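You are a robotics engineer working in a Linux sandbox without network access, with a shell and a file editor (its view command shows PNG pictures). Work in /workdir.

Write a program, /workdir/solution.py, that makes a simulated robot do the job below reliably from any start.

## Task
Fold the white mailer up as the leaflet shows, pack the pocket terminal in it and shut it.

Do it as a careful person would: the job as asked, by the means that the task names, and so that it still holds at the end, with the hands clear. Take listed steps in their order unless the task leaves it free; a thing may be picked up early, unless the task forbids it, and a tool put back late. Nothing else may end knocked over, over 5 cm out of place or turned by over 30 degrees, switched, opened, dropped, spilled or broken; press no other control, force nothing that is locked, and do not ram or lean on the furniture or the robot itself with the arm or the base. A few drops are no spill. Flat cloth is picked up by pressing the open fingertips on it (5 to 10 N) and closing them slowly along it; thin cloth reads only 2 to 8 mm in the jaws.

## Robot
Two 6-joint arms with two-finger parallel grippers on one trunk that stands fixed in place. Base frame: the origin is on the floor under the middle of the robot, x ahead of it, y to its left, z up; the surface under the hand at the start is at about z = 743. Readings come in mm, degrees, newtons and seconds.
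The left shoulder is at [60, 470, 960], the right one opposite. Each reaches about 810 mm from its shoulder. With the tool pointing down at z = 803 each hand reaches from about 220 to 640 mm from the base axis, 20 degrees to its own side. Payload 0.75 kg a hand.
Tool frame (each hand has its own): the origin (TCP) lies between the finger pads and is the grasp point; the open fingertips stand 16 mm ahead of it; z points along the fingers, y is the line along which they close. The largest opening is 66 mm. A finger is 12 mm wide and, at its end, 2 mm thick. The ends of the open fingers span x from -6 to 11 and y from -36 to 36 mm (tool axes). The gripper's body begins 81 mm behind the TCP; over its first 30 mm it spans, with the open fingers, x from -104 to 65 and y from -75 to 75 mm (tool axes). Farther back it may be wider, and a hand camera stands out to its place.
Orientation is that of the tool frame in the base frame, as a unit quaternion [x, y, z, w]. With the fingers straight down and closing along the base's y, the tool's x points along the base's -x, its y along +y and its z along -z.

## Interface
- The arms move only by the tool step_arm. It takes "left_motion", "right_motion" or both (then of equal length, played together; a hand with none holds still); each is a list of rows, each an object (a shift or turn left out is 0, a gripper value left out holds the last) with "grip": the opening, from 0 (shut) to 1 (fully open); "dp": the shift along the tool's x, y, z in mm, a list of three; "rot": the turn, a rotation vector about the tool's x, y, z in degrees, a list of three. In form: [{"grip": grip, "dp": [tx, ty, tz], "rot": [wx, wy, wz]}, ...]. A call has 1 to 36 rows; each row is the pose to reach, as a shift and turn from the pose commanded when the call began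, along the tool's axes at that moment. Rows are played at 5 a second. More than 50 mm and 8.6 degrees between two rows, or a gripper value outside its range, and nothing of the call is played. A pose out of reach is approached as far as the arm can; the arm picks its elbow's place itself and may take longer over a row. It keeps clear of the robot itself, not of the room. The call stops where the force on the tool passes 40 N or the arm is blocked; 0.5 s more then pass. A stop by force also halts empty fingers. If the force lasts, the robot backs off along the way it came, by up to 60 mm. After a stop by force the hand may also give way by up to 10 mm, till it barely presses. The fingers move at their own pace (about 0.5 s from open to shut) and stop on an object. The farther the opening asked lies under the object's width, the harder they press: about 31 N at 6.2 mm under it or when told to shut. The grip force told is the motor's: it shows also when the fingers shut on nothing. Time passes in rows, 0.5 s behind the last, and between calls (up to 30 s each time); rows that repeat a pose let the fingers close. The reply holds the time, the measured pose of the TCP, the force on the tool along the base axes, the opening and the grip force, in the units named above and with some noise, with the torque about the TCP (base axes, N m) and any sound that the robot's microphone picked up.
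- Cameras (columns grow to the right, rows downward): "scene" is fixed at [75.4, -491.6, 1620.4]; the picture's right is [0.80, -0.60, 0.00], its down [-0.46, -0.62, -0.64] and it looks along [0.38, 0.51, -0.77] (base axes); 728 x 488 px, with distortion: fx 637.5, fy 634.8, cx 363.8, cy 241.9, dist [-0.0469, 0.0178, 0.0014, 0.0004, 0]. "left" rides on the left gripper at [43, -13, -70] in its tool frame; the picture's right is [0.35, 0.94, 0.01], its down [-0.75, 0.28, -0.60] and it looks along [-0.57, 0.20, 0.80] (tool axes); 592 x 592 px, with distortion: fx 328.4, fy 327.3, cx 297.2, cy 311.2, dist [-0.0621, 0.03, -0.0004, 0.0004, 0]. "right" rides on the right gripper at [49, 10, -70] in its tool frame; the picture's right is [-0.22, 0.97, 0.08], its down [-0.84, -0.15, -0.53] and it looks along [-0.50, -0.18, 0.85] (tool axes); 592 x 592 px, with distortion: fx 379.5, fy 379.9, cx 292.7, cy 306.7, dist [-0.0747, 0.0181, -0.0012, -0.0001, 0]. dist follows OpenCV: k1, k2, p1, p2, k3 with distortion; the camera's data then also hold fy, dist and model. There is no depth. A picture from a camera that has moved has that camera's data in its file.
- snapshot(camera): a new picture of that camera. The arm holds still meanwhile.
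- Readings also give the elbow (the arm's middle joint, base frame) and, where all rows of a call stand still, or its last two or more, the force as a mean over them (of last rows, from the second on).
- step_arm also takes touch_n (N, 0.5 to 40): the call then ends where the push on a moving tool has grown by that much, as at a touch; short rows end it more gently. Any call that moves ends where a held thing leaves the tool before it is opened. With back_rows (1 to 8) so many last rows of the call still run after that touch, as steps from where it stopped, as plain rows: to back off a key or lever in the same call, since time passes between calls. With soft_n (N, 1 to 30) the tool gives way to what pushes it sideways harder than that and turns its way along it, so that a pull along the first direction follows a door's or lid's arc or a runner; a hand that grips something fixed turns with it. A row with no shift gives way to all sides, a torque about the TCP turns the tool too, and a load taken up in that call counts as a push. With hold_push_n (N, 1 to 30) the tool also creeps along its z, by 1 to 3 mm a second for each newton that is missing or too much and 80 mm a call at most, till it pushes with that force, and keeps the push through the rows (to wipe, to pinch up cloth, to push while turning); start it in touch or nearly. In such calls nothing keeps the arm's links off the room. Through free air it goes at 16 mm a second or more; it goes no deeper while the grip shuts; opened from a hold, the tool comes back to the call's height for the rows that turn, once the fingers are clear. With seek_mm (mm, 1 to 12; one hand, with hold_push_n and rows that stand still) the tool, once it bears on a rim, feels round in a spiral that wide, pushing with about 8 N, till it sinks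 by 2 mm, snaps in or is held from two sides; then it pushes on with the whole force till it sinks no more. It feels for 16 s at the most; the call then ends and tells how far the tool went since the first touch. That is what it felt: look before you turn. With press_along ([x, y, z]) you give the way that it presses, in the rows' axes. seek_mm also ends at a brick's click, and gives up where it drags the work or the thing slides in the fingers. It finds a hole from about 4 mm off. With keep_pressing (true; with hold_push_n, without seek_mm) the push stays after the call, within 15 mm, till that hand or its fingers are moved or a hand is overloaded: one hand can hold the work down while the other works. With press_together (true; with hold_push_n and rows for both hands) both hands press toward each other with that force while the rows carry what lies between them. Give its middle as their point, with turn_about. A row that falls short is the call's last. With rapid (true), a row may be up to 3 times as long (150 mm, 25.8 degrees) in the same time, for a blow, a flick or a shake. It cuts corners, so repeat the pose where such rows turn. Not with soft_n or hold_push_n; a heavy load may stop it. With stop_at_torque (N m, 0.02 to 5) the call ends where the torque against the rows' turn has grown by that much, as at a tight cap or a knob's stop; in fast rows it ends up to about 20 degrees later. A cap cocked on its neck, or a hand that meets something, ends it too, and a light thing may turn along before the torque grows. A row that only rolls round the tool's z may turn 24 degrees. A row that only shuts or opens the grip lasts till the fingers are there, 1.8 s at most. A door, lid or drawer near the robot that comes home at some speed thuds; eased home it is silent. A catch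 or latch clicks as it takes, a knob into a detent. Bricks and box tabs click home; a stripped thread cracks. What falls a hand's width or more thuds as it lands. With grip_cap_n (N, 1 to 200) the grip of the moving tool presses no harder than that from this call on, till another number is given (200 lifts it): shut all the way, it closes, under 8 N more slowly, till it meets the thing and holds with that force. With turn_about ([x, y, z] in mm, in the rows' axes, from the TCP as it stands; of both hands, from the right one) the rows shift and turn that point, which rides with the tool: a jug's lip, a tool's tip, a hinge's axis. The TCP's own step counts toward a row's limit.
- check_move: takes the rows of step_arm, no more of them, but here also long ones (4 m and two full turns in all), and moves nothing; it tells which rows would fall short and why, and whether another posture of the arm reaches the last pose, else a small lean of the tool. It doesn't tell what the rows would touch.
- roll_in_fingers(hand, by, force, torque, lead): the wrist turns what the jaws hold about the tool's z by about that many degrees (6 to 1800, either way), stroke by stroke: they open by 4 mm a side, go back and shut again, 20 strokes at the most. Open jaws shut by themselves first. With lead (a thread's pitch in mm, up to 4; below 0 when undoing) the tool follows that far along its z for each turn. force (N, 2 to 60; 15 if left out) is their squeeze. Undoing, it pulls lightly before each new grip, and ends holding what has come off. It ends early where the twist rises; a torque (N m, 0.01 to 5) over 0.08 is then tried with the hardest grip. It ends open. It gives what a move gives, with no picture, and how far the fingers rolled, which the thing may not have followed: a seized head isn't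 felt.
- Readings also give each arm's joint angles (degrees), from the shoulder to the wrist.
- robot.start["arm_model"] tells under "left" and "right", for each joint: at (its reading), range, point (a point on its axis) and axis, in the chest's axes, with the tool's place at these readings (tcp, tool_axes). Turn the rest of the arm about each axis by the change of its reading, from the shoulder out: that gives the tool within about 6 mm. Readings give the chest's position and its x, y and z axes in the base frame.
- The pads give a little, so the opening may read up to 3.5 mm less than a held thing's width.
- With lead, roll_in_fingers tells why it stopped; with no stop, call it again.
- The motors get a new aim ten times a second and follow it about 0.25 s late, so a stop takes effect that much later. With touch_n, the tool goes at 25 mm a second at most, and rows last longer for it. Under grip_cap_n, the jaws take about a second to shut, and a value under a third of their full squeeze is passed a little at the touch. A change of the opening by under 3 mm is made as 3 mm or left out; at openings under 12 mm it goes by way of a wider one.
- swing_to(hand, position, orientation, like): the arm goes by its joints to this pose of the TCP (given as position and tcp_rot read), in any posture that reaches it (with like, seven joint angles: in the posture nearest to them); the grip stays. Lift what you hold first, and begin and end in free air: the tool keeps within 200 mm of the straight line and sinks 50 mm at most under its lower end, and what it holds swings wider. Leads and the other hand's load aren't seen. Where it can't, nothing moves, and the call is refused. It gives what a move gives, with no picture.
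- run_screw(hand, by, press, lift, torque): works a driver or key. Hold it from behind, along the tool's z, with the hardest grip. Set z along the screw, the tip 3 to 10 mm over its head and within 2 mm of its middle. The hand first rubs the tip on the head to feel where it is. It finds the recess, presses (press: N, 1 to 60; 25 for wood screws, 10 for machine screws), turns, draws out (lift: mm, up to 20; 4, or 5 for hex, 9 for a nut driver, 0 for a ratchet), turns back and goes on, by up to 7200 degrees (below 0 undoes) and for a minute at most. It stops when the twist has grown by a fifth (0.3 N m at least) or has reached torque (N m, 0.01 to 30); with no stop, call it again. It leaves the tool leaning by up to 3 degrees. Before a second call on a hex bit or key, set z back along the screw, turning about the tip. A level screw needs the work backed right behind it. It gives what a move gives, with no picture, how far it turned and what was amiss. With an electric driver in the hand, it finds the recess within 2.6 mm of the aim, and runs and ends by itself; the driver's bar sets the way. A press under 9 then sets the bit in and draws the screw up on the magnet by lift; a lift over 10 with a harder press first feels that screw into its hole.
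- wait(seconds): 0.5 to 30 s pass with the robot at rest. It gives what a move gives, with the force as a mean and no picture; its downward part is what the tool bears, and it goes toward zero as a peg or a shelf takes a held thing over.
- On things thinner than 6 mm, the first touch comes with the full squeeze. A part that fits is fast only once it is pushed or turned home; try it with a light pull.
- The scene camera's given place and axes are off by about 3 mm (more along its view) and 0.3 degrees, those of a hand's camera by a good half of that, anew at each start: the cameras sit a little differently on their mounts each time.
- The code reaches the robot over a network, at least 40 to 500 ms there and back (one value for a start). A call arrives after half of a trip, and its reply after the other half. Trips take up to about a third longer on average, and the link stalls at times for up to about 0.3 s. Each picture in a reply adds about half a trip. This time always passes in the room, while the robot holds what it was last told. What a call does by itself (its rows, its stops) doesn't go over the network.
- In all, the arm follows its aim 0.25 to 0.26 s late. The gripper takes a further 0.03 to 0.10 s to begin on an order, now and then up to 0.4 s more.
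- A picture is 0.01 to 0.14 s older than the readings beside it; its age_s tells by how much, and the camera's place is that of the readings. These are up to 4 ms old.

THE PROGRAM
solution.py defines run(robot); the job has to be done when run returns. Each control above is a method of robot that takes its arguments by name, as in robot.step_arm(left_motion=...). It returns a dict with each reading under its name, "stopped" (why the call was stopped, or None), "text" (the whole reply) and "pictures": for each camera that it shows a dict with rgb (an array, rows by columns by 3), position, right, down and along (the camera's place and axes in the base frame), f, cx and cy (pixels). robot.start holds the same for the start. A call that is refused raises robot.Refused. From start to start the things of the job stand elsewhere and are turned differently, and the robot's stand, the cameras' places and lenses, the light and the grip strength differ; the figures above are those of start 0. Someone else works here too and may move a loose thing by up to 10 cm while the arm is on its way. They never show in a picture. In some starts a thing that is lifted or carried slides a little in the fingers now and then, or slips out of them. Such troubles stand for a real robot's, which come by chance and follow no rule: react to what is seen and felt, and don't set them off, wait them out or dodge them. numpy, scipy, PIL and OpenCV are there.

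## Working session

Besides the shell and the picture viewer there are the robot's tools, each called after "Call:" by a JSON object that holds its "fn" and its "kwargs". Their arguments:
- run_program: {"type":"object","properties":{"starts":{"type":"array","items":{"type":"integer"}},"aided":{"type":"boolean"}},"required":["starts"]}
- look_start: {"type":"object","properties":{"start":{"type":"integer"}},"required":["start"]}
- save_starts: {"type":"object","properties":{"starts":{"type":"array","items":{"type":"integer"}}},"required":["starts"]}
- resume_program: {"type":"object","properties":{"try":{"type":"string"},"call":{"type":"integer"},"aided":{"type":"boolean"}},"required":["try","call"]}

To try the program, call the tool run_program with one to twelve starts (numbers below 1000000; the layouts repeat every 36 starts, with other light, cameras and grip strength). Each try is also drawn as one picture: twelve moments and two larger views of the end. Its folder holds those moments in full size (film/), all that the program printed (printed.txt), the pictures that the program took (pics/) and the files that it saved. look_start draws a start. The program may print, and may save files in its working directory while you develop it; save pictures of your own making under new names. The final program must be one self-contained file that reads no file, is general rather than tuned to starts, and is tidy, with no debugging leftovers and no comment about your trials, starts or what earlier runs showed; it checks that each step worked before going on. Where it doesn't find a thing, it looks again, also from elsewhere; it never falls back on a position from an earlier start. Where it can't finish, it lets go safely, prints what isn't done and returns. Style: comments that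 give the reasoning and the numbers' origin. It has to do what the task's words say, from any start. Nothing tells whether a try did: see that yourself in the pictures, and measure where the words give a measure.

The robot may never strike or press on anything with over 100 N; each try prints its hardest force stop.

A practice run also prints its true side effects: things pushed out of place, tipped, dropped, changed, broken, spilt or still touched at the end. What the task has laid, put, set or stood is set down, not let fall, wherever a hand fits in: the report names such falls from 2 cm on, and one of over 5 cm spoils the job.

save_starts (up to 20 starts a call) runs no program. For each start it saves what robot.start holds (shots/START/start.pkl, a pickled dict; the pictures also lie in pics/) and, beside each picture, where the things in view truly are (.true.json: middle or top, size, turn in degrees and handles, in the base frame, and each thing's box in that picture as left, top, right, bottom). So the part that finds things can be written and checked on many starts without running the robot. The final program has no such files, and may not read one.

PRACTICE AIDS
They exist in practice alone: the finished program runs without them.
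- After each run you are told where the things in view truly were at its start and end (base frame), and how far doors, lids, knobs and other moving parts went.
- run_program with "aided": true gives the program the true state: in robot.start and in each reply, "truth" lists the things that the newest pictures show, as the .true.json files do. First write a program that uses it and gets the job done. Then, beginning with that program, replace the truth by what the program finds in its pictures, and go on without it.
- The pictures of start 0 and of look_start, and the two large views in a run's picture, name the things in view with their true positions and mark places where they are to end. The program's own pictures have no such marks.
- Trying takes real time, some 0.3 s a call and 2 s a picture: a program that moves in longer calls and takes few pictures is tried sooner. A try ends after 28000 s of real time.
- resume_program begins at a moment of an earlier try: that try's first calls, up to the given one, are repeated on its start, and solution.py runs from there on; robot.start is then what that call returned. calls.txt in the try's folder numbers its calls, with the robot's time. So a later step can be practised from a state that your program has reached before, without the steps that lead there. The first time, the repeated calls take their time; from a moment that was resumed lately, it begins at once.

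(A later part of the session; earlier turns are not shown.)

View /workdir/runs/059_start1/film.png

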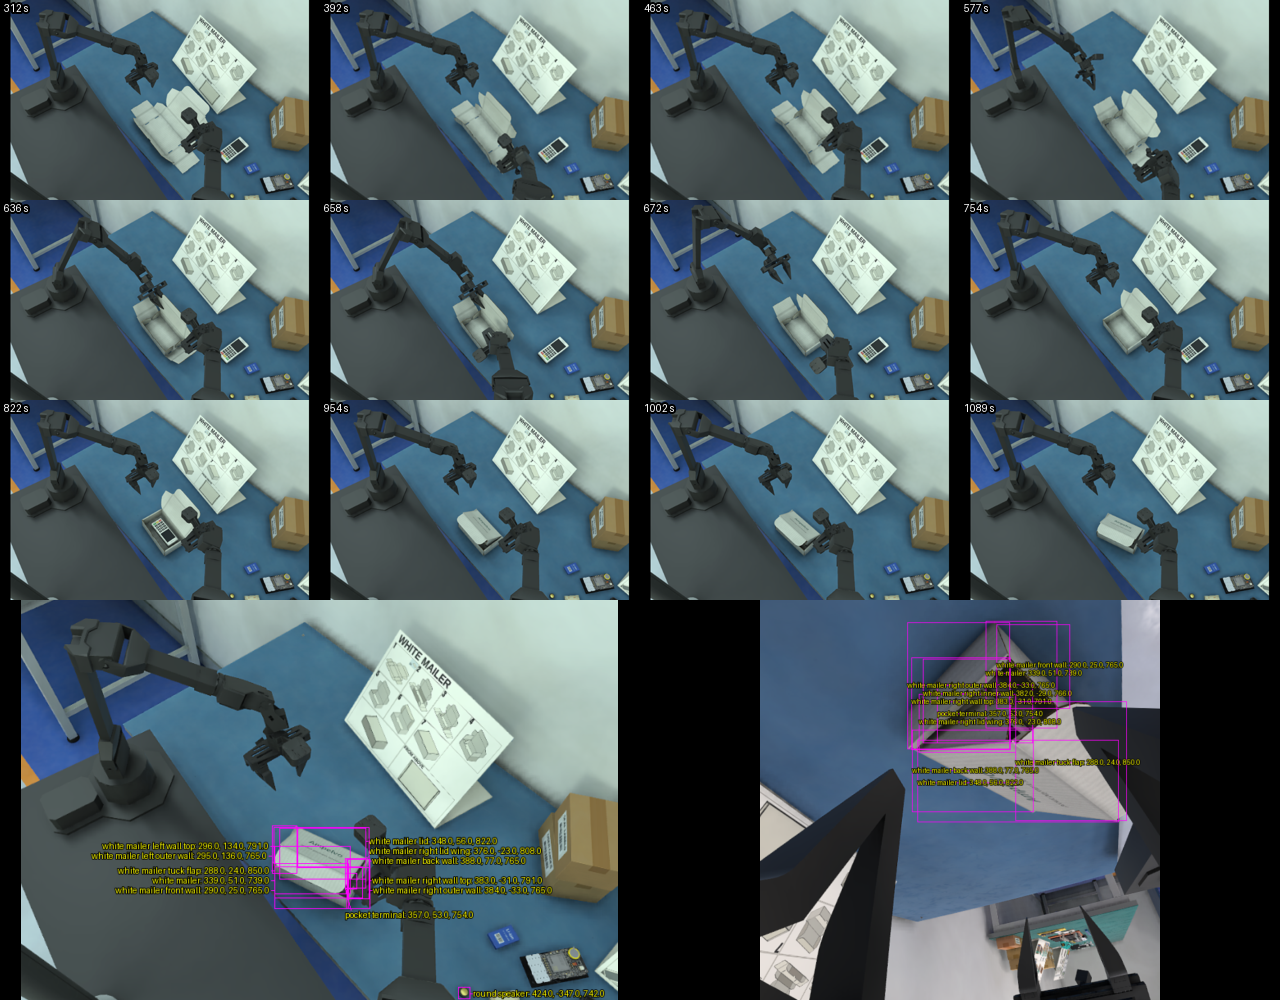

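```bash
cd /workdir; cat src/a_base.py src/b_mailer.py
```

```text
"""Fold the white mailer as its leaflet shows, pack the pocket terminal and shut the lid.

Units are mm, degrees and newtons. Most places are given in the mailer's frame: the origin is on
the table under the middle of its floor, x runs to the right along it, y towards the lid, z up.
"""
from collections import namedtuple
from functools import cached_property, partial
from itertools import product
from operator import itemgetter

import cv2
import numpy as np
from scipy.ndimage import map_coordinates
from scipy.optimize import least_squares
from scipy.spatial.distance import cdist
from scipy.spatial.transform import Rotation

LEFT, RIGHT = -1, 1  # a hand, and the sign of the mailer's x on that hand's side
FRONT, BACK = -1, 1  # a long wall, and the sign of the mailer's y there
SIDES = (LEFT, RIGHT)


class Setback(Exception):
    """A step went wrong in a way that a new look and a new attempt may mend."""


# ---------------------------------------------------------------------------------- geometry

def vec(*values):
    return np.array(values, float)


def unit(v):
    return np.asarray(v, float) / np.linalg.norm(v)


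def cos(angle):
    return np.cos(np.radians(angle))


def sin(angle):
    return np.sin(np.radians(angle))


def atan2(y, x):
    return np.degrees(np.arctan2(y, x))


def acos(x):
    return np.degrees(np.arccos(np.clip(x, -1, 1)))


def wrap(angle):
    return (angle + 180) % 360 - 180


def rot(x=0., y=0., z=0.):
    """The rotation matrix of a rotation vector."""
    return cv2.Rodrigues(np.radians(vec(x, y, z)))[0]


def rotvec(matrix):
    return np.degrees(Rotation.from_matrix(matrix[:3, :3]).as_rotvec())


def pose(turn=np.eye(3), place=(0, 0, 0)):
    frame = np.eye(4)
    frame[:3, :3], frame[:3, 3] = turn, place
    return frame


def shift(*place):
    return pose(place=place)


def planar(x, y, yaw, z=0.):
    return pose(rot(z=yaw), (x, y, z))


def place_of(frame):
    """The x, y and yaw of a level pose; planar() is its inverse."""
    return vec(frame[0, 3], frame[1, 3], atan2(frame[1, 0], frame[0, 0]))


def nudge(six):
    """The pose of a rotation vector and a shift; difference() is its inverse."""
    return pose(rot(*six[:3]), six[3:])


def difference(a, b):
    step = inverse(a) @ b
    return np.r_[rotvec(step), step[:3, 3]]


def inverse(frame):
    return pose(frame[:3, :3].T, -frame[:3, :3].T @ frame[:3, 3])


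def apply(frame, points):
    return np.asarray(points, float) @ frame[:3, :3].T + frame[:3, 3]


def lean(angle, towards=0.):
    """The direction from fingertips to wrist of a hand that leans towards an azimuth."""
    return vec(sin(angle) * cos(towards), sin(angle) * sin(towards), cos(angle))


# -------------------------------------------------------------------------------------- arms

# A place for a hand: the pose of the point midway between its fingertips (base frame), the
# opening in mm, the force that it is to exert, and the least number of rows to get there.
Aim = namedtuple('Aim', 'pose opening force rows')

OPEN = 66.
TIP = shift(3, 0, 16)  # from the TCP to the middle of the fingertips
# The outermost points of an open hand, in the tool frame: fingertips, knuckles, the fingers'
# rail, the camera, the mount opposite to it, and the wrist.
HULL = np.array([point for box in (((3,), (-35, 35), (16,)),
                                   ((-28, 28), (-64, 0, 64), (-46,)),
                                   ((-21, 21), (-79, 0, 79), (-71, -98)),
                                   ((65,), (-20, 20), (-68, -95)),
                                   ((-112, -75), (-23, 23), (-95, -140)),
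                                   ((-32, 32), (-36, 36), (-180, -225)))
                 for point in product(*box)], float)
PLATFORM_FRONT, PLATFORM_TOP = 175., 833.  # the robot's own slab, which overhangs the table


def moved(aim, x=0., y=0., z=0., **changes):
    """The same aim without force, shifted along the base axes."""
    return aim._replace(**{'pose': shift(x, y, z) @ aim.pose, 'force': np.zeros(3), 'rows': 1,
                           **changes})


class Arm:
    """One arm's kinematics, the errors of its readings, and the give of its joints."""

    # Link lengths, as they follow from arm_model.
    ELBOW, FOREARM, HAND = vec(59.55, 0, 300), 300., 199.75
    LOWEST, HIGHEST = vec(-175, -104, 14, -175, -105, -175), vec(175, 70, 178, 175, 126, 175)
    PARKED = vec(0, -12, 108)  # waist, shoulder and elbow that hold the hand high at its own side
    # A joint comes to rest short of its order by DEADBAND degrees, sags by SAG degrees for each
    # N m of the arm's own weight, and gives SOFTNESS degrees for each N m from outside.
    DEADBAND = vec(.3, .68, .5, .2, .2, .35)
    SAG = vec(0, .14, .14, .1, .1, 0)
    SOFTNESS = vec(.55, .19, .25, .8, .5, 1.3)
    # Likely sizes of what the readings miss: the six joints' zeros, their bending for each N m,
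    # and the turn and shift of the camera on its mount.
    ERROR_SIZE = vec(1, 1, 1, 3, 3, 3, .001, .1, .1, .3, .3, .001, .2, .2, .2, 1.5, 1.5, 1.5)

    def __init__(self, side, start):
        self.name = 'left' if side == LEFT else 'right'
        self.shoulder = vec(60, -470 * side, 960)
        self.signs = vec(side, 1, 1, side, 1, side)  # the left arm's readings are mirrored
        self.error = np.zeros(18)
        self.read(start)
        self.forget_orders()

    def read(self, reply):
        def reading(key):
            return np.array(reply[f'{self.name}_{key}'], float)
        tool = pose(Rotation.from_quat(reading('tcp_rot')).as_matrix(), reading('position'))
        self.q = self.solve(tool, np.delete(reading('joint angles'), 2) * self.signs)
        self.force = reading('contact_force')
        self.width, self.squeeze = float(reading('width')), float(reading('grasp_force'))

    def forget_orders(self, opening=OPEN):
        """At the start and after a stop, the robot takes the measured pose as the ordered one."""
        self.order, self.planned = self.tool(self.q), self.q
        self.sense = np.zeros(6)  # which way each joint last moved
        self.aim = Aim(self.tip(), opening, np.zeros(3), 1)

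    def chain(self, q):
        """The TCP's pose, and a point and the direction of each joint's axis."""
        waist = rot(z=q[0])
        fore = waist @ rot(y=q[1] + q[2])
        rolled = fore @ rot(z=q[3])
        hand = rolled @ rot(y=q[4]) @ rot(z=q[5])
        elbow = self.shoulder + waist @ rot(y=q[1]) @ self.ELBOW
        wrist = elbow + fore[:, 2] * self.FOREARM
        return (pose(hand, wrist + hand[:, 2] * self.HAND),
                np.array([self.shoulder, self.shoulder, elbow, wrist, wrist, wrist]),
                np.array([waist[:, 2], waist[:, 1], waist[:, 1], fore[:, 2], rolled[:, 1],
                          hand[:, 2]]))

    def tool(self, q):
        return self.chain(q)[0]

    def solve(self, tool, near=None):
        """The joint angles for a TCP pose; of the wrist's two postures, the one nearer `near`."""
        x, y, z = tool[:3, 3] - tool[:3, 2] * self.HAND - self.shoulder
        span, upper = np.linalg.norm([x, y, z]), np.linalg.norm(self.ELBOW)
        crank = atan2(self.ELBOW[0], self.ELBOW[2])
        waist = atan2(y, x)
        lift = (atan2(np.hypot(x, y), z) - crank
                - acos((upper ** 2 + span ** 2 - self.FOREARM ** 2) / (2 * upper * span)))
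        elbow = 180 + crank - acos((upper ** 2 + self.FOREARM ** 2 - span ** 2)
                                   / (2 * upper * self.FOREARM))
        m = (rot(z=waist) @ rot(y=lift + elbow)).T @ tool[:3, :3]
        q = vec(waist, lift, elbow, atan2(m[1, 2], m[0, 2]), acos(m[2, 2]),
                atan2(m[2, 1], -m[2, 0]))
        if near is None:
            return q
        return near + min(wrap(q - near), wrap(self.flipped(q) - near), key=np.linalg.norm)

    @staticmethod
    def flipped(q):
        return wrap(q * [1, 1, 1, 1, -1, 1] + [0, 0, 0, 180, 0, 180])

    def weight(self, q):
        """The torques (N m) of the upper arm, the forearm and the hand, about 0.8 kg each."""
        tool, points, axes = self.chain(q)
        torque = np.zeros(6)
        for joints, mass, middle in ((2, .8, points[1] * .3 + points[2] * .7),
                                     (3, .75, points[2] * .4 + points[3] * .6),
                                     (6, .8, apply(tool, (0, 0, -130)))):
            arm = middle - points[:joints]
            torque[:joints] -= (axes[:joints, 0] * arm[:, 1] - axes[:joints, 1] * arm[:, 0]) * mass
        return torque * 9.81e-3

    def true_tool(self, q, error=None):
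        error = self.error if error is None else error
        return self.tool(q + error[:6] + error[6:12] * self.weight(q))

    def tip(self):
        return self.true_tool(self.q) @ TIP

    def joints(self, tip, near=None):
        """What the joints have to read for the fingertips to be truly at this pose."""
        q = self.solve(tip @ inverse(TIP), near)
        return q - self.error[:6] - self.error[6:12] * self.weight(q)

    def allows(self, q, margin=1.):
        """Whether the joints are within their ranges and the hand is clear of the platform."""
        x, _, z = self.hull(q).T
        return bool(np.all(q > self.LOWEST + margin) and np.all(q < self.HIGHEST - margin)
                    and np.maximum(x - PLATFORM_FRONT, z - PLATFORM_TOP).min() > 2 * margin)

    def hull(self, q):
        return apply(self.tool(q + self.error[:6]), HULL)

    def levers(self, q):
        """For each joint, the torque (N m) that a newton at the fingertips makes, by base axis."""
        tool, points, axes = self.chain(q)
        return np.cross(axes, (tool @ TIP)[:3, 3] - points) / 1000

    def can_slide(self, q, way):
        """Whether fingertips slide this way on the table, or the soft arm digs them in instead."""
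        levers = self.levers(q)
        stuck = np.linalg.solve(levers.T @ np.diag(self.SOFTNESS) @ levers, way)
        return np.linalg.norm(stuck[:2]) > -1.5 * stuck[2]  # their friction coefficient is about 1

    def order_for(self, aim, q):
        """The pose to order so that the soft joints end at q and exert the aim's force."""
        self.sense = np.clip(self.sense + (q - self.planned) / .12, -1, 1)
        self.planned = q
        return self.tool(q + self.DEADBAND * self.sense - self.SAG * self.weight(q)
                         + self.SOFTNESS * (self.levers(q) @ aim.force))

    def route(self, last, q, aims):
        """Straight pieces from one aim through others, in rows of at most 40 mm and 8 degrees."""
        rows = []
        for aim in aims:
            step = difference(last.pose, aim.pose)
            count = int(np.ceil(max(aim.rows, np.linalg.norm(step[:3]) / 8,
                                    np.linalg.norm(step[3:]) / 40)))
            for share in np.arange(1, count + 1) / count:
                row = Aim(last.pose @ nudge(step * share), aim.opening,
                          last.force + (aim.force - last.force) * share, 1)
                q = self.joints(row.pose, q)
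                rows.append((row, q))
            last = aim
        return rows

    def posture(self, aims, margin=3.):
        """The joint angles at the first aim from which all the others are in reach, or None."""
        upright = self.joints(aims[0].pose)
        for q in (upright, self.joints(aims[0].pose, self.flipped(upright))):
            if all(self.allows(row, margin) for _, row in self.route(aims[0], q, aims)):
                return q
        return None


class Stand:
    """What carries the scene camera: an arm without joints."""

    ERROR_SIZE = vec(.3, .3, .3, 3, 3, 5)
    name, q = 'scene', None

    def __init__(self):
        self.error = np.zeros(6)

    @staticmethod
    def true_tool(*_):
        return np.eye(4)

    tool = true_tool


class Rig:
    """The robot's controls, in terms of aims."""

    def __init__(self, robot):
        self.robot = robot
        self.arms = {side: Arm(side, robot.start) for side in SIDES}
        self.stand = Stand()
        self.clicks = 0

    def call(self, control, **arguments):
        try:
            reply = getattr(self.robot, control)(**arguments)
        except self.robot.Refused as refusal:
            raise Setback(f'{control} was refused: {refusal}')
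        self.clicks += reply['text'].count('click')
        if 'left_position' in reply:
            for arm in self.arms.values():
                arm.read(reply)
        return reply

    def turn_joints(self, arm, q):
        aim = Aim(arm.true_tool(q) @ TIP, arm.aim.opening, np.zeros(3), 1)
        order = arm.order_for(aim, q)
        reply = self.call('swing_to', hand=arm.name, position=order[:3, 3].tolist(),
                          orientation=Rotation.from_matrix(order[:3, :3]).as_quat().tolist(),
                          like=np.insert(q * arm.signs, 2, 0).tolist())
        arm.order, arm.aim = order, aim
        self.heed_stop(reply, arm)

    def park(self, arm):
        if abs(arm.planned[:3] - arm.PARKED).max() > 1:
            self.turn_joints(arm, np.r_[arm.PARKED, arm.planned[3:]])

    def move(self, arm, aims):
        """Play a hand's aims one after the other."""
        route = arm.route(arm.aim, arm.planned, aims)
        if not all(arm.allows(q) for _, q in route):
            raise Setback(f'a place is out of the {arm.name} arm\'s reach')
        rows, last = [], arm.order
        for aim, q in route:
            # The allowances for friction and force lengthen a row, so split any that passes the
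            # robot's limit of 50 mm and 8.6 degrees.
            step = difference(last, arm.order_for(aim, q))
            count = 1 + int(max(np.linalg.norm(step[:3]) / 8.5, np.linalg.norm(step[3:]) / 49))
            rows += [(last @ nudge(step * (k + 1) / count), aim) for k in range(count)]
            last = rows[-1][0]
        for first in range(0, len(rows), 36):
            part = rows[first:first + 36]
            steps = [(difference(arm.order, order), aim) for order, aim in part]
            arm.order, arm.aim = part[-1]
            self.heed_stop(self.call('step_arm', **{arm.name + '_motion': [
                {'rot': step[:3].tolist(), 'dp': step[3:].tolist(), 'grip': float(aim.opening / OPEN)}
                for step, aim in steps]}), arm)

    @staticmethod
    def heed_stop(reply, arm):
        if reply['stopped'] or 'out of reach' in reply['text']:
            arm.forget_orders(arm.aim.opening)
            raise Setback(f'the {arm.name} arm was stopped: {reply["stopped"] or "out of reach"}')

    def picture(self, arm):
        """A new view from a hand's camera, or from the one on the stand."""
        return View(self.call('snapshot', camera=arm.name)['pictures'][arm.name], arm)


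# -------------------------------------------------------------------------------- the mailer

CARD = 1.6  # the board's thickness

# A panel of the blank: its parent, and its convex outline, of which the first edge is the crease.
Panel = namedtuple('Panel', 'parent outline')


def cut_blank():
    """The blank's panels, parents first; the sizes are measured on pictures of it."""
    def across(*half):
        return np.array([(-half[0][0], half[0][1]), *half, *[(-x, y) for x, y in half[:0:-1]]])

    panels = {'floor': Panel(None, across((95.8, -56), (95.8, 56))),
              ('wall', FRONT): Panel('floor', across((93.4, -56), (93.4, -107.5))),
              ('wall', BACK): Panel('floor', across((93.4, 56), (93.4, 108.1))),
              'lid': Panel(('wall', BACK), across((87.6, 108.1), (87.6, 217.7))),
              'flap': Panel('lid', across((83.5, 217.7), (83.5, 243), (81.8, 251.4), (77, 258.5),
                                          (70, 263.3), (61.5, 265)))}
    ear = [(93.4, 106.5), (93.4, 58), (142, 58), (145.4, 62), (145.4, 91), (122, 104.5)]
    for side in SIDES:
        for name, parent, outline in (
                ('outer', 'floor', [(95.8, 57), (95.8, -57), (147.8, -57), (147.8, 57)]),
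                ('top', ('outer', side), [(147.8, 54), (147.8, -54), (152.6, -54), (152.6, 54)]),
                ('inner', ('top', side), [(152.6, 54), (152.6, -54), (203.5, -51), (203.5, 51)]),
                ('wing', 'lid', [(87.6, 213.4), (87.6, 110.5), (100, 113.5), (112, 124),
                                 (123, 139), (132, 156), (132, 197.3)])):
            panels[name, side] = Panel(parent, np.array(outline) * [side, 1])
        for end in (FRONT, BACK):
            panels['ear', side, end] = Panel(('wall', end), np.array(ear) * [side, end])
    return panels


PANELS = cut_blank()
NAMES = list(PANELS)


def borders(outline):
    """For each edge (a, b, c) such that a x + b y + c is the distance outside of it."""
    along = np.roll(outline, -1, 0) - outline
    normal = along[:, ::-1] * [1, -1] / np.linalg.norm(along, axis=1)[:, None]
    normal *= np.sign(normal[0] @ (outline[0] - outline.mean(0)))
    return np.c_[normal, -(normal * outline).sum(1)]


BORDERS = [borders(panel.outline) for panel in PANELS.values()]


def outside(index, points):
    """How far points of the flat blank lie outside of one panel; below 0 is inside."""
    return (points[..., :2] @ BORDERS[index][:, :2].T + BORDERS[index][:, 2]).max(-1)


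def off_blank(points):
    return np.min([outside(index, points) for index in range(len(NAMES))], axis=0)


def grid(xs, ys, z=0.):
    x, y = np.meshgrid(xs, ys)
    return np.stack([x, y, np.full(x.shape, float(z))], -1)


def sample_edges(spacing=5):
    """Points on all cut edges and creases: place, outward normal, panel, and if it is a crease."""
    rows = []
    for index, panel in enumerate(PANELS.values()):
        children = [k for k, other in enumerate(PANELS.values()) if other.parent == NAMES[index]]
        for edge, (a, b) in enumerate(zip(panel.outline, np.roll(panel.outline, -1, 0))):
            count = max(1, round(np.linalg.norm(b - a) / spacing))
            for point in a + np.outer((np.arange(count) + .5) / count, b - a):
                thumb_notch = abs(point[0]) < 11 and point[1] < -100
                tab = abs(point[0]) > 203 and abs(abs(point[1]) - 30) < 11
                if not (thumb_notch or tab or any(outside(k, point) < .1 for k in children)):
                    rows.append([*point, CARD / 2, *BORDERS[index][edge, :2], 0, index, edge == 0])
    rows = np.array(rows)
    return rows[:, :3], rows[:, 3:6], rows[:, 6].astype(int), rows[:, 7] > 0


def sample_faces(spacing=14):
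    """Points spread over the panels, and the panel of each."""
    points = grid(np.arange(-196, 197, spacing), np.arange(-100, 262, spacing), CARD).reshape(-1, 3)
    depth = np.array([outside(index, points) for index in range(len(NAMES))])
    inside = depth.min(0) < -2
    return points[inside], depth.argmin(0)[inside]


EDGE, EDGE_NORMAL, EDGE_PANEL, EDGE_IS_CREASE = sample_edges()
FACE, FACE_PANEL = sample_faces()
RIM = off_blank(EDGE + 5 * EDGE_NORMAL) > 3  # the flat blank's edges that have table beside them


class Mailer:
    """Where the mailer lies, and how far each crease is folded."""

    def __init__(self, place, table):
        self.place = vec(*place)  # x, y and yaw in the base frame
        self.table = table
        self.fold = dict.fromkeys(NAMES[1:], 0.)
        self.locked = set()  # the panels that tabs hold square

    def lock(self, side):
        self.locked |= {(part, side) for part in ('outer', 'top', 'inner')}
        self.locked |= {('ear', side, end) for end in (FRONT, BACK)}
        self.fold.update(dict.fromkeys(self.locked, 90.))

    @property
    def frame(self):
        return planar(*self.place, self.table)

    def panel_frames(self, fold=None):
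        """For each panel, the map from the flat blank to its folded place in the mailer's frame."""
        fold, frames = {**self.fold, **(fold or {})}, {'floor': np.eye(4)}
        for index, name in enumerate(NAMES[1:], 1):
            a, b, _ = BORDERS[index][0]
            turn, pivot = rot(-b * fold[name], a * fold[name]), vec(*PANELS[name].outline[0], CARD / 2)
            frames[name] = frames[PANELS[name].parent] @ pose(turn, pivot - turn @ pivot)
        return np.array(list(frames.values()))


def folded(frames, points, panels):
    return np.einsum('nij,nj->ni', frames[panels, :3, :3], points) + frames[panels, :3, 3]


def placed(places, points, z=0.):
    """The mailer's points in the base frame, for each of many places (x, y, yaw) at once."""
    x, y, yaw = np.atleast_2d(places).T[..., None]
    return np.stack(np.broadcast_arrays(x + cos(yaw) * points[..., 0] - sin(yaw) * points[..., 1],
                                        y + sin(yaw) * points[..., 0] + cos(yaw) * points[..., 1],
                                        z + points[..., 2]), -1)


def unhidden(frames, points, eye):
    """Which points no panel hides from the eye; all is in the mailer's frame."""
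    seen = np.ones(len(points), bool)
    for index, frame in enumerate(frames):
        back = inverse(frame)
        near, far = apply(back, eye) - [0, 0, CARD / 2], apply(back, points) - [0, 0, CARD / 2]
        behind = far[:, 2] * np.sign(near[2]) < -1
        crossing = near + (far[behind] - near) * (near[2] / (near[2] - far[behind, 2]))[:, None]
        seen[behind] &= outside(index, crossing) > 0
    return seen
```

```bash
cd /workdir; cat src/e_hand.py | head -c 29000
```

```text
# --------------------------------------------------------------------------- what a hand does

WALL_Y, WALL_HEIGHT = 56., 53.  # the long walls' creases, and the lid's crease above the table
EAR_X, WING_X, LID_DEPTH = 93.4, 87.6, 109.6  # the creases of the ears, the wings and the flap
UP, OUT, IN = vec(0, 0, 1), vec(1, 0, 0), vec(-1, 0, 0)
TO_FRONT, TO_BACK = vec(0, -1, 0), vec(0, 1, 0)


def crease_force(angle, lever, rest=0.):
    """The push that holds a long crease: 3.5 N mm a degree, and it keeps 55 % of its deepest fold."""
    return 3.5 * np.clip(angle - rest, 0, .45 * angle + 5) / lever


def wall_axes(end, angle):
    """The directions up along a long wall, and square to it towards the inside."""
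    return vec(0, end * cos(angle), sin(angle)), vec(0, -end * sin(angle), cos(angle))


class Hand:
    """One hand's moves, in the mailer's frame as the right hand makes them; the left mirrors them.

    Each move begins with a swing to a place beside the mailer and, unless it holds something, ends
    at one. The leans keep the gripper's body off the standing panels and the table.
    """

    def __init__(self, side, job):
        self.side, self.job = side, job
        self.rig, self.arm, self.mailer = job.rig, job.rig.arms[side], job.mailer

    def aim(self, at, wrist, camera, opening=OPEN, finger=None, force=(0, 0, 0), rows=1):
        """`wrist` and `camera` are the directions in which these stand from the fingertips.

        With `finger`, `at` is meant for the pad of the finger that stands in that direction.
        """
        mirror = vec(self.side, 1, 1)
        z, camera = -unit(wrist) * mirror, camera * mirror
        x = unit(camera - (camera @ z) * z)
        y, at = np.cross(z, x), vec(*at) * mirror
        if finger is not None:
            at -= y * np.sign(y @ (finger * mirror)) * opening / 2
        frame = self.mailer.frame
        return Aim(frame @ pose(np.array([x, y, z]).T, at), opening,
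                   frame[:3, :3] @ (force * mirror), rows)

    def poke(self, at, tilt, towards, roll, force=(0, 0, 0), rows=2):
        """An aim for shut fingers; the camera is underneath, then rolled about the fingers."""
        wrist = lean(tilt, towards)
        return self.aim(at, wrist, rot(*wrist * roll) @ lean(tilt + 90, towards), 0, None, force, rows)

    def beside(self, aim, x=0., y=0., z=0., **changes):
        return moved(aim, *self.mailer.frame[:3, :3] @ vec(x * self.side, y, z), **changes)

    def with_mailer_at(self, place, aim):
        """The aim as it would be if the mailer lay at another place."""
        motion = planar(*place, self.mailer.table) @ inverse(self.mailer.frame)
        return aim._replace(pose=motion @ aim.pose, force=motion[:3, :3] @ aim.force)

    def tip(self):
        """Where the fingertips are, by the arm's readings."""
        return apply(inverse(self.mailer.frame), self.arm.tip()[:3, 3]) * (self.side, 1, 1)

    def move(self, *aims):
        self.rig.move(self.arm, aims)

    def swing(self, *aims):
        """Go by the joints to the first aim, in a posture that also serves for the others."""
        arm = self.arm
        q = arm.posture(aims)
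        if q is None:
            raise Setback(f'a place is out of the {arm.name} arm\'s reach')
        gaps = [self.job.headroom(arm.hull(row)) for row in np.linspace(arm.planned, q, 12)]
        if min(gaps) < min(gaps[0], gaps[-1], 40) - 10:  # the hand would dip: turn it aloft
            self.rig.park(arm)
            self.rig.turn_joints(arm, np.r_[arm.PARKED, q[3:]])
        self.rig.turn_joints(arm, q)

    def perform(self, *parts, pause=0.):
        """Swing to the first aim and play the rest, resting between the parts."""
        self.swing(*[aim for part in parts for aim in part])
        jaws_ready = abs(parts[0][0].opening - self.arm.aim.opening) < 25
        self.move(parts[0][0]._replace(rows=0 if jaws_ready else 3), *parts[0][1:])
        for part in parts[1:]:
            self.rig.call('wait', seconds=pause)
            self.move(*part)

    def view(self, target, wrist=lean(20), camera=OUT, distance=210.):
        """A picture of a point of the table (base frame), from as near as the arm reaches."""
        aim = self.with_mailer_at((*target[:2], WORK_YAW), self.aim((0, 0, 0), wrist, camera))
        # The clear part of the picture is centred 24 degrees off the fingers, away from the camera.
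        aim = aim._replace(pose=aim.pose @ shift(.44 * distance - 5, 0, -distance))
        for _ in range(15):
            if self.arm.posture([aim], margin=8) is None:
                aim = moved(aim, *40 * unit((350, -300 * self.side) - aim.pose[:2, 3]))
        if abs(difference(self.arm.aim.pose, aim.pose)).max() > 8:
            self.swing(aim)
        if self.arm.aim.opening < OPEN:
            self.move(aim._replace(rows=3))
        return self.rig.picture(self.arm)

    def withdraw(self):
        """Let go and back out along the fingers, then upwards, as far as the arm can."""
        here = moved(self.arm.aim, rows=3)
        if self.job.headroom(self.arm.hull(self.arm.q)) > 40:
            return
        ajar = here._replace(opening=min(OPEN, max(self.arm.width + 8, 24)))
        back = ajar._replace(pose=shift(0, 0, 15) @ here.pose @ shift(0, 0, -60))
        for aim in (ajar, back, self.beside(back, 50, 0, 50), self.beside(back, 120, 0, 90)):
            try:
                self.move(aim)
            except Setback as setback:
                print(f'while the {self.arm.name} hand withdrew, {setback}')

    # ---- moving and holding the mailer

    def push(self, push, places):
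        """Slide the flat blank through the places, with shut fingertips on the table at its rim."""
        point, inward = push.point * (self.side, 1, 1), push.inward * (self.side, 1, 1)
        for tilt, camera in product((0, 12, 22, 32), (-inward, inward)):  # the fingertips trail
            def at(gap, z, force=0., rows=1):
                return self.aim(point - (gap + 5) * inward + (z + 5 * sin(tilt)) * UP,
                                cos(tilt) * UP + sin(tilt) * inward, camera, 0, None, -force * UP, rows)

            sliding = [self.with_mailer_at(place, at(0, 0, 3)) for place in places]
            route = [at(9, 110), at(9, 15, rows=4), at(9, 0, 3, 3), *sliding,
                     *[self.with_mailer_at(places[-1], aim)
                       for aim in (at(6, 0, rows=2), at(10, 15), at(10, 110))]]
            if self.arm.posture(route) is not None and self.arm.can_slide(
                    self.arm.joints(route[2].pose), (sliding[0].pose - at(0, 0).pose)[:3, 3]):
                return self.perform(route)
        raise Setback(f'the {self.arm.name} arm has no posture for the push')

    def hold_down(self, x, y, force, opening, wrist):
        """Press lightly first, then add what the reading lacks: the joints' friction adds up to 8 N."""
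        press = self.aim((x, y, 4.5), wrist, wrist - UP, opening, force=-10 * UP, rows=3)
        self.perform([self.beside(press, max(0, 170 - x), 0, 110), moved(press, z=60),
                      moved(press, z=12), moved(press, rows=2), press])
        self.move(press._replace(force=-np.clip(10 + force - self.arm.force[2], 10, force) * UP))

    def hold_floor(self):
        """Press on the floor hard enough that the other hand's 16 N on an ear don't shift it."""
        self.hold_down(30, max(0, 272 - self.mailer.place[0]), 22, 30, lean(20))

    def hold_behind_front_wall(self):
        """Press nearly in line with the push on the front wall, so that it can't turn the mailer."""
        self.hold_down(16, 28, 18, 20, lean(31, -10))

    def hold_side_flap(self, force):
        """Press on the flat inner wall; the spread fingers keep the mailer from turning."""
        self.hold_down(162, 0, force, OPEN, lean(25))

    def lift_off(self):
        here = self.arm.aim
        self.move(moved(here, z=10, rows=2), moved(here, z=65),
                  self.beside(here, 190 - self.tip()[0], 0, 110))

    def at_front_wall(self, angle, up, opening, rows=1):
        return self.aim(vec(42, -WALL_Y, 1) + up * wall_axes(FRONT, angle)[0], lean(35), IN, opening,
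                        rows=rows)

    def grip_front_wall(self):
        """Take the front wall from above, which also stands it upright."""
        at, angle = self.at_front_wall, min(self.mailer.fold['wall', FRONT], 90)
        wide = 30 + (90 - angle) / 2
        over = moved(at(angle, 36, wide), z=36)
        self.perform([self.beside(over, 140, 0, 60), over, at(angle, 28, wide, 3),
                      at((angle + 90) / 2, 26, 22), at(90, 26, 12), at(90, 26, 0, 3)])

    def release_front_wall(self):
        at = self.at_front_wall
        self.move(at(90, 26, 12), at(90, 26, 20), at(88, 26, 36, 2), at(88, 70, 36),
                  self.beside(at(88, 70, OPEN), 140, 0, 70))

    def carry_mailer(self, place):
        """Bring the gripped mailer to a place, just clear of the table."""
        here, there = self.arm.aim, self.with_mailer_at(place, self.arm.aim)
        step = abs(difference(self.mailer.frame, planar(*place, self.mailer.table)))
        if step[2] > 4 or step.max() > 9:
            self.move(moved(here, z=5), moved(there, z=5, rows=6), moved(there, rows=2))
            self.mailer.place = vec(*place)

    # ---- the long walls and their ears

    def lift_ear(self, end):
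        """Bend a flat ear up by its edge: pushed with 16 N, the edge sticks to the pad."""
        def at(x, z, force=(0, 0, 0), rows=1):
            return self.aim((x, 76 * end, z), lean(6), TO_FRONT, finger=OUT, force=force, rows=rows)

        edge = EAR_X + 52
        self.perform([at(190, 120), at(edge + 7, 15), at(edge + 7, 0, (0, 0, -4), 3),
                      at(edge, 0, (-16, 0, -4), 3), at(edge, 0, (-16, 0, 4), 5),
                      *[at(EAR_X + 52 * cos(a), 52 * sin(a), (-13 * cos(a), 0, -6.5 * sin(a)))
                        for a in (35, 65)], at(140, 70, rows=2), at(190, 110)])

    def at_wall(self, end, angle, x, slope, sweep, opening=OPEN, up=38., rows=2):
        """The lower pad under a wall; the hand slopes out of the wall's plane and sweeps in it."""
        along, inward = wall_axes(end, angle)
        wrist = cos(slope) * (cos(sweep) * OUT + sin(sweep) * along) + sin(slope) * inward
        force = crease_force(angle, up) * (inward + IN / 2) if opening else -4 * UP
        return self.aim(vec(x, WALL_Y * end, 1) + up * along, wrist,
                        (sin(sweep) * OUT - cos(sweep) * along) * end, opening, -inward, force, rows)

    def raise_wall(self, end, holder, place):
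        """Slide a finger under the lifted ear, lever the wall up, pinch it and fold it over."""
        at = partial(self.at_wall, end)
        levering = {BACK: ((15, 85, 34, 4), (30, 82, 28, 10), (45, 80, 18, 18), (60, 80, 0, 29)),
                    FRONT: ((15, 85, 38, 3), (30, 80, 35, 10), (45, 78, 28, 20), (60, 78, 17, 32),
                            (76, 78, 0, 45))}[end]
        angle, *grip = levering[-1]
        route = [moved(at(0, 190, 40, 0, up=24), z=80), moved(at(0, 158, 40, 0, up=24), z=15),
                 moved(at(0, 155, 40, 0, up=24), z=2.5, rows=3),
                 moved(at(0, 125, 40, 0, up=28), z=3, rows=3),
                 at(5, 108, 40, 0, up=32), at(6, 92, 38, 0, up=35), *[at(*row) for row in levering],
                 *[at(angle, *grip, opening, rows=1) for opening in (55, 44, 33, 22, 12)],
                 at(angle, *grip, 0, rows=3)]
        # Beyond 116 degrees the pinching finger would meet the floor.
        folding = [at(116, *grip, 0, rows=10), at(max(angle, 66), *grip, 0, rows=6)]
        self.swing(*route, *folding)
        self.move(*route[1:])
        holder.lift_off()
        self.move(*folding)
        self.carry_mailer(place)
        ajar = moved(self.arm.aim, opening=50, rows=3)
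        self.move(ajar, self.beside(ajar, 85, 0, 20), self.beside(ajar, 130, 0, 80, opening=OPEN))

    def crease_front_wall(self, deepest):
        """Push the raised wall far over with the outer pad of open jaws, and ease it back."""
        rest = np.clip(self.mailer.fold['wall', FRONT], 40, 85)

        def at(angle, gap=0., rows=2):
            along, inward = wall_axes(FRONT, angle)
            return self.aim(vec(40, -WALL_Y, 1) + 38 * along - (2 + gap) * inward, lean(35), IN, 26,
                            TO_FRONT, crease_force(angle, 38, rest) * inward * (gap == 0), rows)

        astride, clear = at(90, 52 * cos(rest) + 6), moved(at(90, 14), z=35)
        self.perform([self.beside(astride, 130, 0, 90), moved(astride, z=35), astride,
                      *map(at, np.linspace(90, deepest, 7))],
                     [*map(at, (135, 120, 105)), at(90, 2), at(90, 14, 4), clear,
                      self.beside(clear, 130, 0, 70, opening=OPEN)], pause=2)

    def crease_back_wall(self, deepest):
        """Push the raised wall far over from behind the lid, and ease it back."""
        rest = max(self.mailer.fold['wall', BACK], 40)
        # By the wall's angle: the fingertips' x and height on the wall, and the hand's lean and
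        # azimuth. They keep the hand behind the lid and within the arm's reach.
        table = np.array(((45, 118, 54, 65, 27), (70, 85, 68, 62, 36), (90, 70, 73, 59, 41),
                          (125, 70, 66, 50, 45), (160, 70, 64, 40, 50)))

        def at(angle, gap=0.):
            along, inward = wall_axes(BACK, angle)
            x, up, *posture = (np.interp(angle, table[:, 0], column) for column in table.T[1:])
            return self.poke(vec(x, WALL_Y, 0) + up * along - (3 + gap) * inward, *posture, -30,
                             crease_force(angle, up, rest) * inward * (gap == 0))

        before, after = at(min(rest, 75), 15), at(80, 16)
        self.perform([self.beside(before, 120, 0, 70), self.beside(before, 80, 0, 20), before,
                      *map(at, np.linspace(rest, deepest, 9)[1:])],
                     [at(130), at(115), at(100), at(88, 5), after, self.beside(after, 90, 0, 20),
                      self.beside(after, 150, 0, 80, opening=OPEN)], pause=3)

    @staticmethod
    def behind_ear(end, angle, radius, gap, z):
        """A point outside of an upright wall's ear, and the push that holds the ear there."""
        along, inward = vec(cos(angle), -end * sin(angle), 0), vec(-sin(angle), -end * cos(angle), 0)
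        return (vec(EAR_X, WALL_Y * end, z) + radius * along - gap * inward,
                crease_force(angle, radius) / 2 * inward)  # its crease is half as stiff as a long one

    def fold_back_ear(self, deepest):
        """Sweep the ear round its crease; the last push is low, so that it doesn't unfold the wall."""
        def at(angle, gap=4.):
            z, tilt = (np.interp(angle, (40, 100), ends) for ends in ((30, 17), (55, 48)))
            point, force = self.behind_ear(BACK, angle, 38, gap, z)
            return self.poke(point + 3 * TO_BACK, tilt, -25, 90, force * (gap == 4))

        # Come square onto the ear from well outside: fingers that meet its edge end-on jam there.
        self.perform([self.beside(at(0, 42), 100, 0, 80), self.beside(at(0, 42), 40, 0, 5), at(0, 42),
                      *map(at, np.linspace(0, deepest, 9))],
                     [at(125), at(100), at(80), at(70, 10), self.beside(at(70, 10), 50, 0, 20),
                      self.beside(at(70, 10), 110, 0, 90)], pause=3)

    def fold_front_ear(self, deepest):
        """Sweep the ear round its crease with upright fingers, which are 12 mm thick at its top."""
        def at(angle, gap=12.):
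            point, force = self.behind_ear(FRONT, angle, 34, gap, 28)
            return self.aim(point, lean(12), IN, 0, None, force * (gap == 12), 2)

        rest = min(self.mailer.fold['ear', self.side, FRONT], 60)
        before, after = at(rest, 25), at(80, 22)
        self.perform([self.beside(before, 40, 0, 110), moved(before, z=40), before,
                      *map(at, np.linspace(rest, deepest, 10))],
                     [at(130), at(105), at(85), after, self.beside(after, 50, 0, 110)], pause=2)

    # ---- the side walls

    def raise_side(self, holder):
        """The holder tips the mailer by its front wall, so that fingers get under the side flap."""
        def at(x, z, rows=2):
            return self.aim((x, -8, z), lean(50), TO_FRONT, 0, rows=rows)

        route = [at(250, 110), at(224, 22), at(184, 22, 3), at(168, 48), at(140, 70), at(110, 82),
                 at(85, 85), at(145, 72, 8), at(220, 120)]
        level = holder.arm.aim._replace(rows=4)
        pivot = self.mailer.frame @ shift(-95.8 * self.side, 0, 0)
        self.swing(*route)
        self.move(route[1])
        holder.move(level._replace(
            pose=pivot @ pose(rot(y=-10 * self.side)) @ inverse(pivot) @ level.pose))
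        self.move(*route[2:4])
        holder.move(level)
        self.move(*route[4:])

    def roll_side(self):
        """Roll the inner wall over the ears and rock it till both its tabs click.

        The inner finger sweeps the wall round its top crease while the outer one backs it up.
        """
        def at(x, z, tilt, opening, rows=1, force=(0, 0, 0)):
            return self.aim((x, -8, z), lean(tilt) + .1 * TO_FRONT, TO_BACK, opening, IN, force, rows)

        def sweep(a):
            x, tilt = 91 - 38 * cos(a), np.interp(a, (-10, 20, 45, 75), (22, 20, 12, 2))
            span = 96 - x + np.interp(a, (-50, -25, -5), (14, 10, 0))
            return at(x, 53.5 - 38 * sin(a), tilt, span / cos(tilt), force=-3 * UP * (a > -20))

        def pinch(tilt, opening=0., rows=5):
            return at(EAR_X - 17.5 * sin(tilt) - opening / 2, 16, tilt, opening, rows)

        def behind(a, back=0.):
            return self.aim(vec(96 + 44 * cos(a), -8, 44 * sin(a)) + back * lean(38),
                            lean(38) + .1 * TO_FRONT, TO_BACK, OPEN, OUT, rows=2)

        outer, top, inner = (self.mailer.fold[part, self.side] for part in ('outer', 'top', 'inner'))
        if top + inner < 45:  # the back of the inner finger stands the straight flap up
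            route = [at(215, 120, 8, 24), at(210, 45, 8, 24, 2), at(185, 45, 8, 24, 2),
                     at(155, 68, 10, 24, 2), at(110, 86, 15, 24, 3), at(85, 90, 22, 24, 2),
                     *map(sweep, range(-50, 76, 10))]
        else:  # it is half rolled already: take it between the jaws
            first = max(outer - 14, 7)
            route = [behind(first, 130), behind(first, 40), *map(behind, np.linspace(first, 87, 5)),
                     *map(sweep, range(-20, 76, 10))]
        both = self.rig.clicks + 2
        self.perform(route)
        if self.tip()[2] > 32:
            raise Setback('something blocks the inner wall')
        # Leaning out lifts the tabs off the floor, and leaning in drives them down into their slots.
        for tilt in (3, 12, -16, 12, -20):
            if self.rig.clicks < both:
                self.move(pinch(tilt))
        self.move(pinch(0), pinch(0, 30, 3), at(64, 100, 6, OPEN), at(170, 130, 6, OPEN))

    # ---- the lid

    @staticmethod
    def lid_point(angle, x, up, inward, wall=90.):
        """A point by the lid, which leans forward by `angle`; `wall` is the back wall's angle."""
        along, normal = wall_axes(BACK, 90 + angle)
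        return vec(x, WALL_Y, 0) + WALL_HEIGHT * wall_axes(BACK, wall)[0] + up * along + inward * normal

    def at_lid(self, angle, tilt, x, up, inward, opening, rows=1, wall=90., force=(0, 0, 0)):
        """The jaws astride the lid's plane, with the front pad `inward` of it."""
        along, normal = wall_axes(BACK, 90 + angle)
        return self.aim(self.lid_point(angle, x, up, inward, wall), cos(tilt) * along + sin(tilt) * OUT,
                        IN, opening, normal, force, rows)

    def bend_lid_back(self, deepest):
        def at(angle, rows, force=0.):
            return self.aim(self.lid_point(angle, 60, 60, 3), lean(45, -25), IN, 0, None,
                            -force * wall_axes(BACK, 90 + angle)[1], rows)

        self.perform([self.beside(at(25, 1), 130, 0, 50), at(25, 1), at(0, 2, 1),
                      *[at(deepest * share / 3, 2, 2) for share in (1, 2, 3)], at(deepest * .4, 10),
                      at(10, 1), self.beside(at(10, 1), 130, 0, 60, opening=OPEN)])

    def pinch_lid(self, upright, press=0.):
        """Take the lid by its side and stand it up, on a back wall that is then upright too."""
        def at(angle, wall, opening, rows=1, x=68, up=42, force=(0, 0, 0)):
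            return self.at_lid(angle, 62, x, up, opening / 2, opening, rows, wall, force)

        wall = self.mailer.fold['wall', BACK]
        now = (self.mailer.fold['lid'] + wall - 90, wall)
        self.perform([at(*now, 40, x=190, up=90), at(*now, 40, x=150, up=70), at(*now, 40, 3),
                      at(*now, 20), at(*now, 0, 3),
                      *[at(*angles, 0, 3, force=(0, -press / 8, -press))
                        for angles in np.linspace(now, (upright, 90), 4)]])

    def hold_back_wall(self):
        """Pull the wall to 92 degrees, where its ears meet the floor, and ease it back to 87."""
        self.pinch_lid(0, press=10)
        goal = self.tip()[1] + WALL_HEIGHT * sin(5)
        for _ in range(5):
            lack, here = goal - self.tip()[1], self.arm.aim
            if abs(lack) > 1:
                self.move(self.beside(here, 0, .7 * lack, force=here.force, rows=2))

    def release_lid(self, upright):
        at = partial(self.at_lid, upright, 62)
        self.move(at(68, 42, 22, 44, 3), at(160, 80, 22, 44), at(200, 110, 22, 44))

    def fold_flap(self, upright, deepest):
        """Sweep the tuck flap round its crease, with the outside of the front finger."""
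        at = partial(self.at_lid, upright, 30)

        def sweep(a, rows=1):
            return at(30, LID_DEPTH + 36 * cos(a), 36 * sin(a), 44, rows)

        self.perform([at(150, 210, -16, 44), at(90, 200, -16, 44), at(30, 146, -16, 44, 2),
                      *map(sweep, np.linspace(0, deepest, 9)), sweep(90, 2), sweep(70, 2),
                      sweep(45, 2), at(120, 190, 20, 44, 2), at(190, 180, 20, 44)])

    def fold_wing(self, upright):
        """Sweep a wing round its crease and pinch it flat on the lid, which the hand then holds."""
        at = partial(self.at_lid, upright, 60)
        self.perform([at(200, 110, -16, 44), at(WING_X + 33, 55, -16, 44, 2),
                      *[at(WING_X + 33 * cos(a), 55, 33 * sin(a), 44) for a in range(0, 151, 15)],
                      at(57, 55, 12, 18), at(57, 55, CARD, 0, 4)])

    def release_wing(self, upright):
        at = partial(self.at_lid, upright, 60)
        self.move(at(57, 55, 14, 18), at(57, 55, 30, 34, 2), at(60, 55, 42, 48, 2),
                  at(65, 55, 56, OPEN, 2), at(120, 75, 56, OPEN, 3), at(220, 140, 56, OPEN))

    def crease_lid(self):
        """Press the lid nearly shut from behind, so that it comes to rest half open."""
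        def at(angle, force=0.):
            return self.aim(self.lid_point(angle, 25, 85, -3), lean(40, 35), UP, 0, None,
                            force * wall_axes(BACK, 90 + angle)[1])

        behind = at(min(self.mailer.fold['lid'], 0) - 15)
        self.perform([self.beside(behind, 160, 0, 60), behind, *[at(a, 1.3) for a in range(-5, 86, 10)],
                      *map(at, range(75, 20, -10)), self.beside(at(25), 160, 0, 60, opening=OPEN)])

    def behind_back_wall(self, gap, rows=2):
        return self.aim((35, WALL_Y + gap, 44), lean(52, 36), UP, 0, rows=rows)

    def back_up(self):
        """Stand the fingertips behind the back wall, since the mailer slides under 2 N."""
        at = self.behind_back_wall
        self.perform([self.beside(at(24), 170, 0, 100), self.beside(at(24), 60, 0, 10), at(19),
                      at(4, 3)])

    def leave_back(self):
        self.move(self.behind_back_wall(19),
                  self.beside(self.behind_back_wall(24), 170, 0, 100, opening=OPEN))

    def tuck_in(self):
        """Take the lid's front crease between the open fingers and steer the flap behind the wall.

        The rear finger bears on the lid and the front one bends the flap in. Once the flap is in,
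        the front finger passes outside of the front wall, so that the rear one can press the lid home.
        """
        def at(y, z, opening, back=0., down=0., rows=2):
            return self.aim((5, y, z), lean(15), IN, opening, TO_FRONT, (0, back, -down), rows)

        self.perform([self.beside(at(-54, 180, 50), 170), at(-54, 161, 50), at(-54, 121, 50),
                      at(-50, 95, 48, 2, 2, 3), at(-47, 83, 52, 3.5, 3), at(-47, 76, 55, 4, 3.5),
                      at(-50, 69, 60, 4, 4), at(-55, 63, OPEN, 2, 4), at(-66, 61, OPEN, 0, 4),
                      at(-70, 55, OPEN, 0, 6, 4), at(-70, 57, OPEN, rows=3), at(-70, 80, OPEN, rows=4),
                      at(-100, 80, OPEN), at(-100, 56, OPEN, rows=4), at(-100, 55, OPEN, 0, 10, 3),
                      at(-100, 56, OPEN, rows=3), at(-100, 72, OPEN, rows=4),
                      self.beside(at(-60, 170, OPEN), 170)])

    # ---- the terminal

    def at_terminal(self, place, style, z, opening, rows=1, back=0.):
        """The jaws across the terminal's width; a style is which way round, its pitch and its roll."""
        way, pitch, roll = style
        turn = rot(z=way) @ rot(180 + roll) @ rot(y=pitch)
        return Aim(planar(*place, self.mailer.table + z) @ pose(turn) @ shift(0, 0, -back), opening,
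                   np.zeros(3), rows)
```

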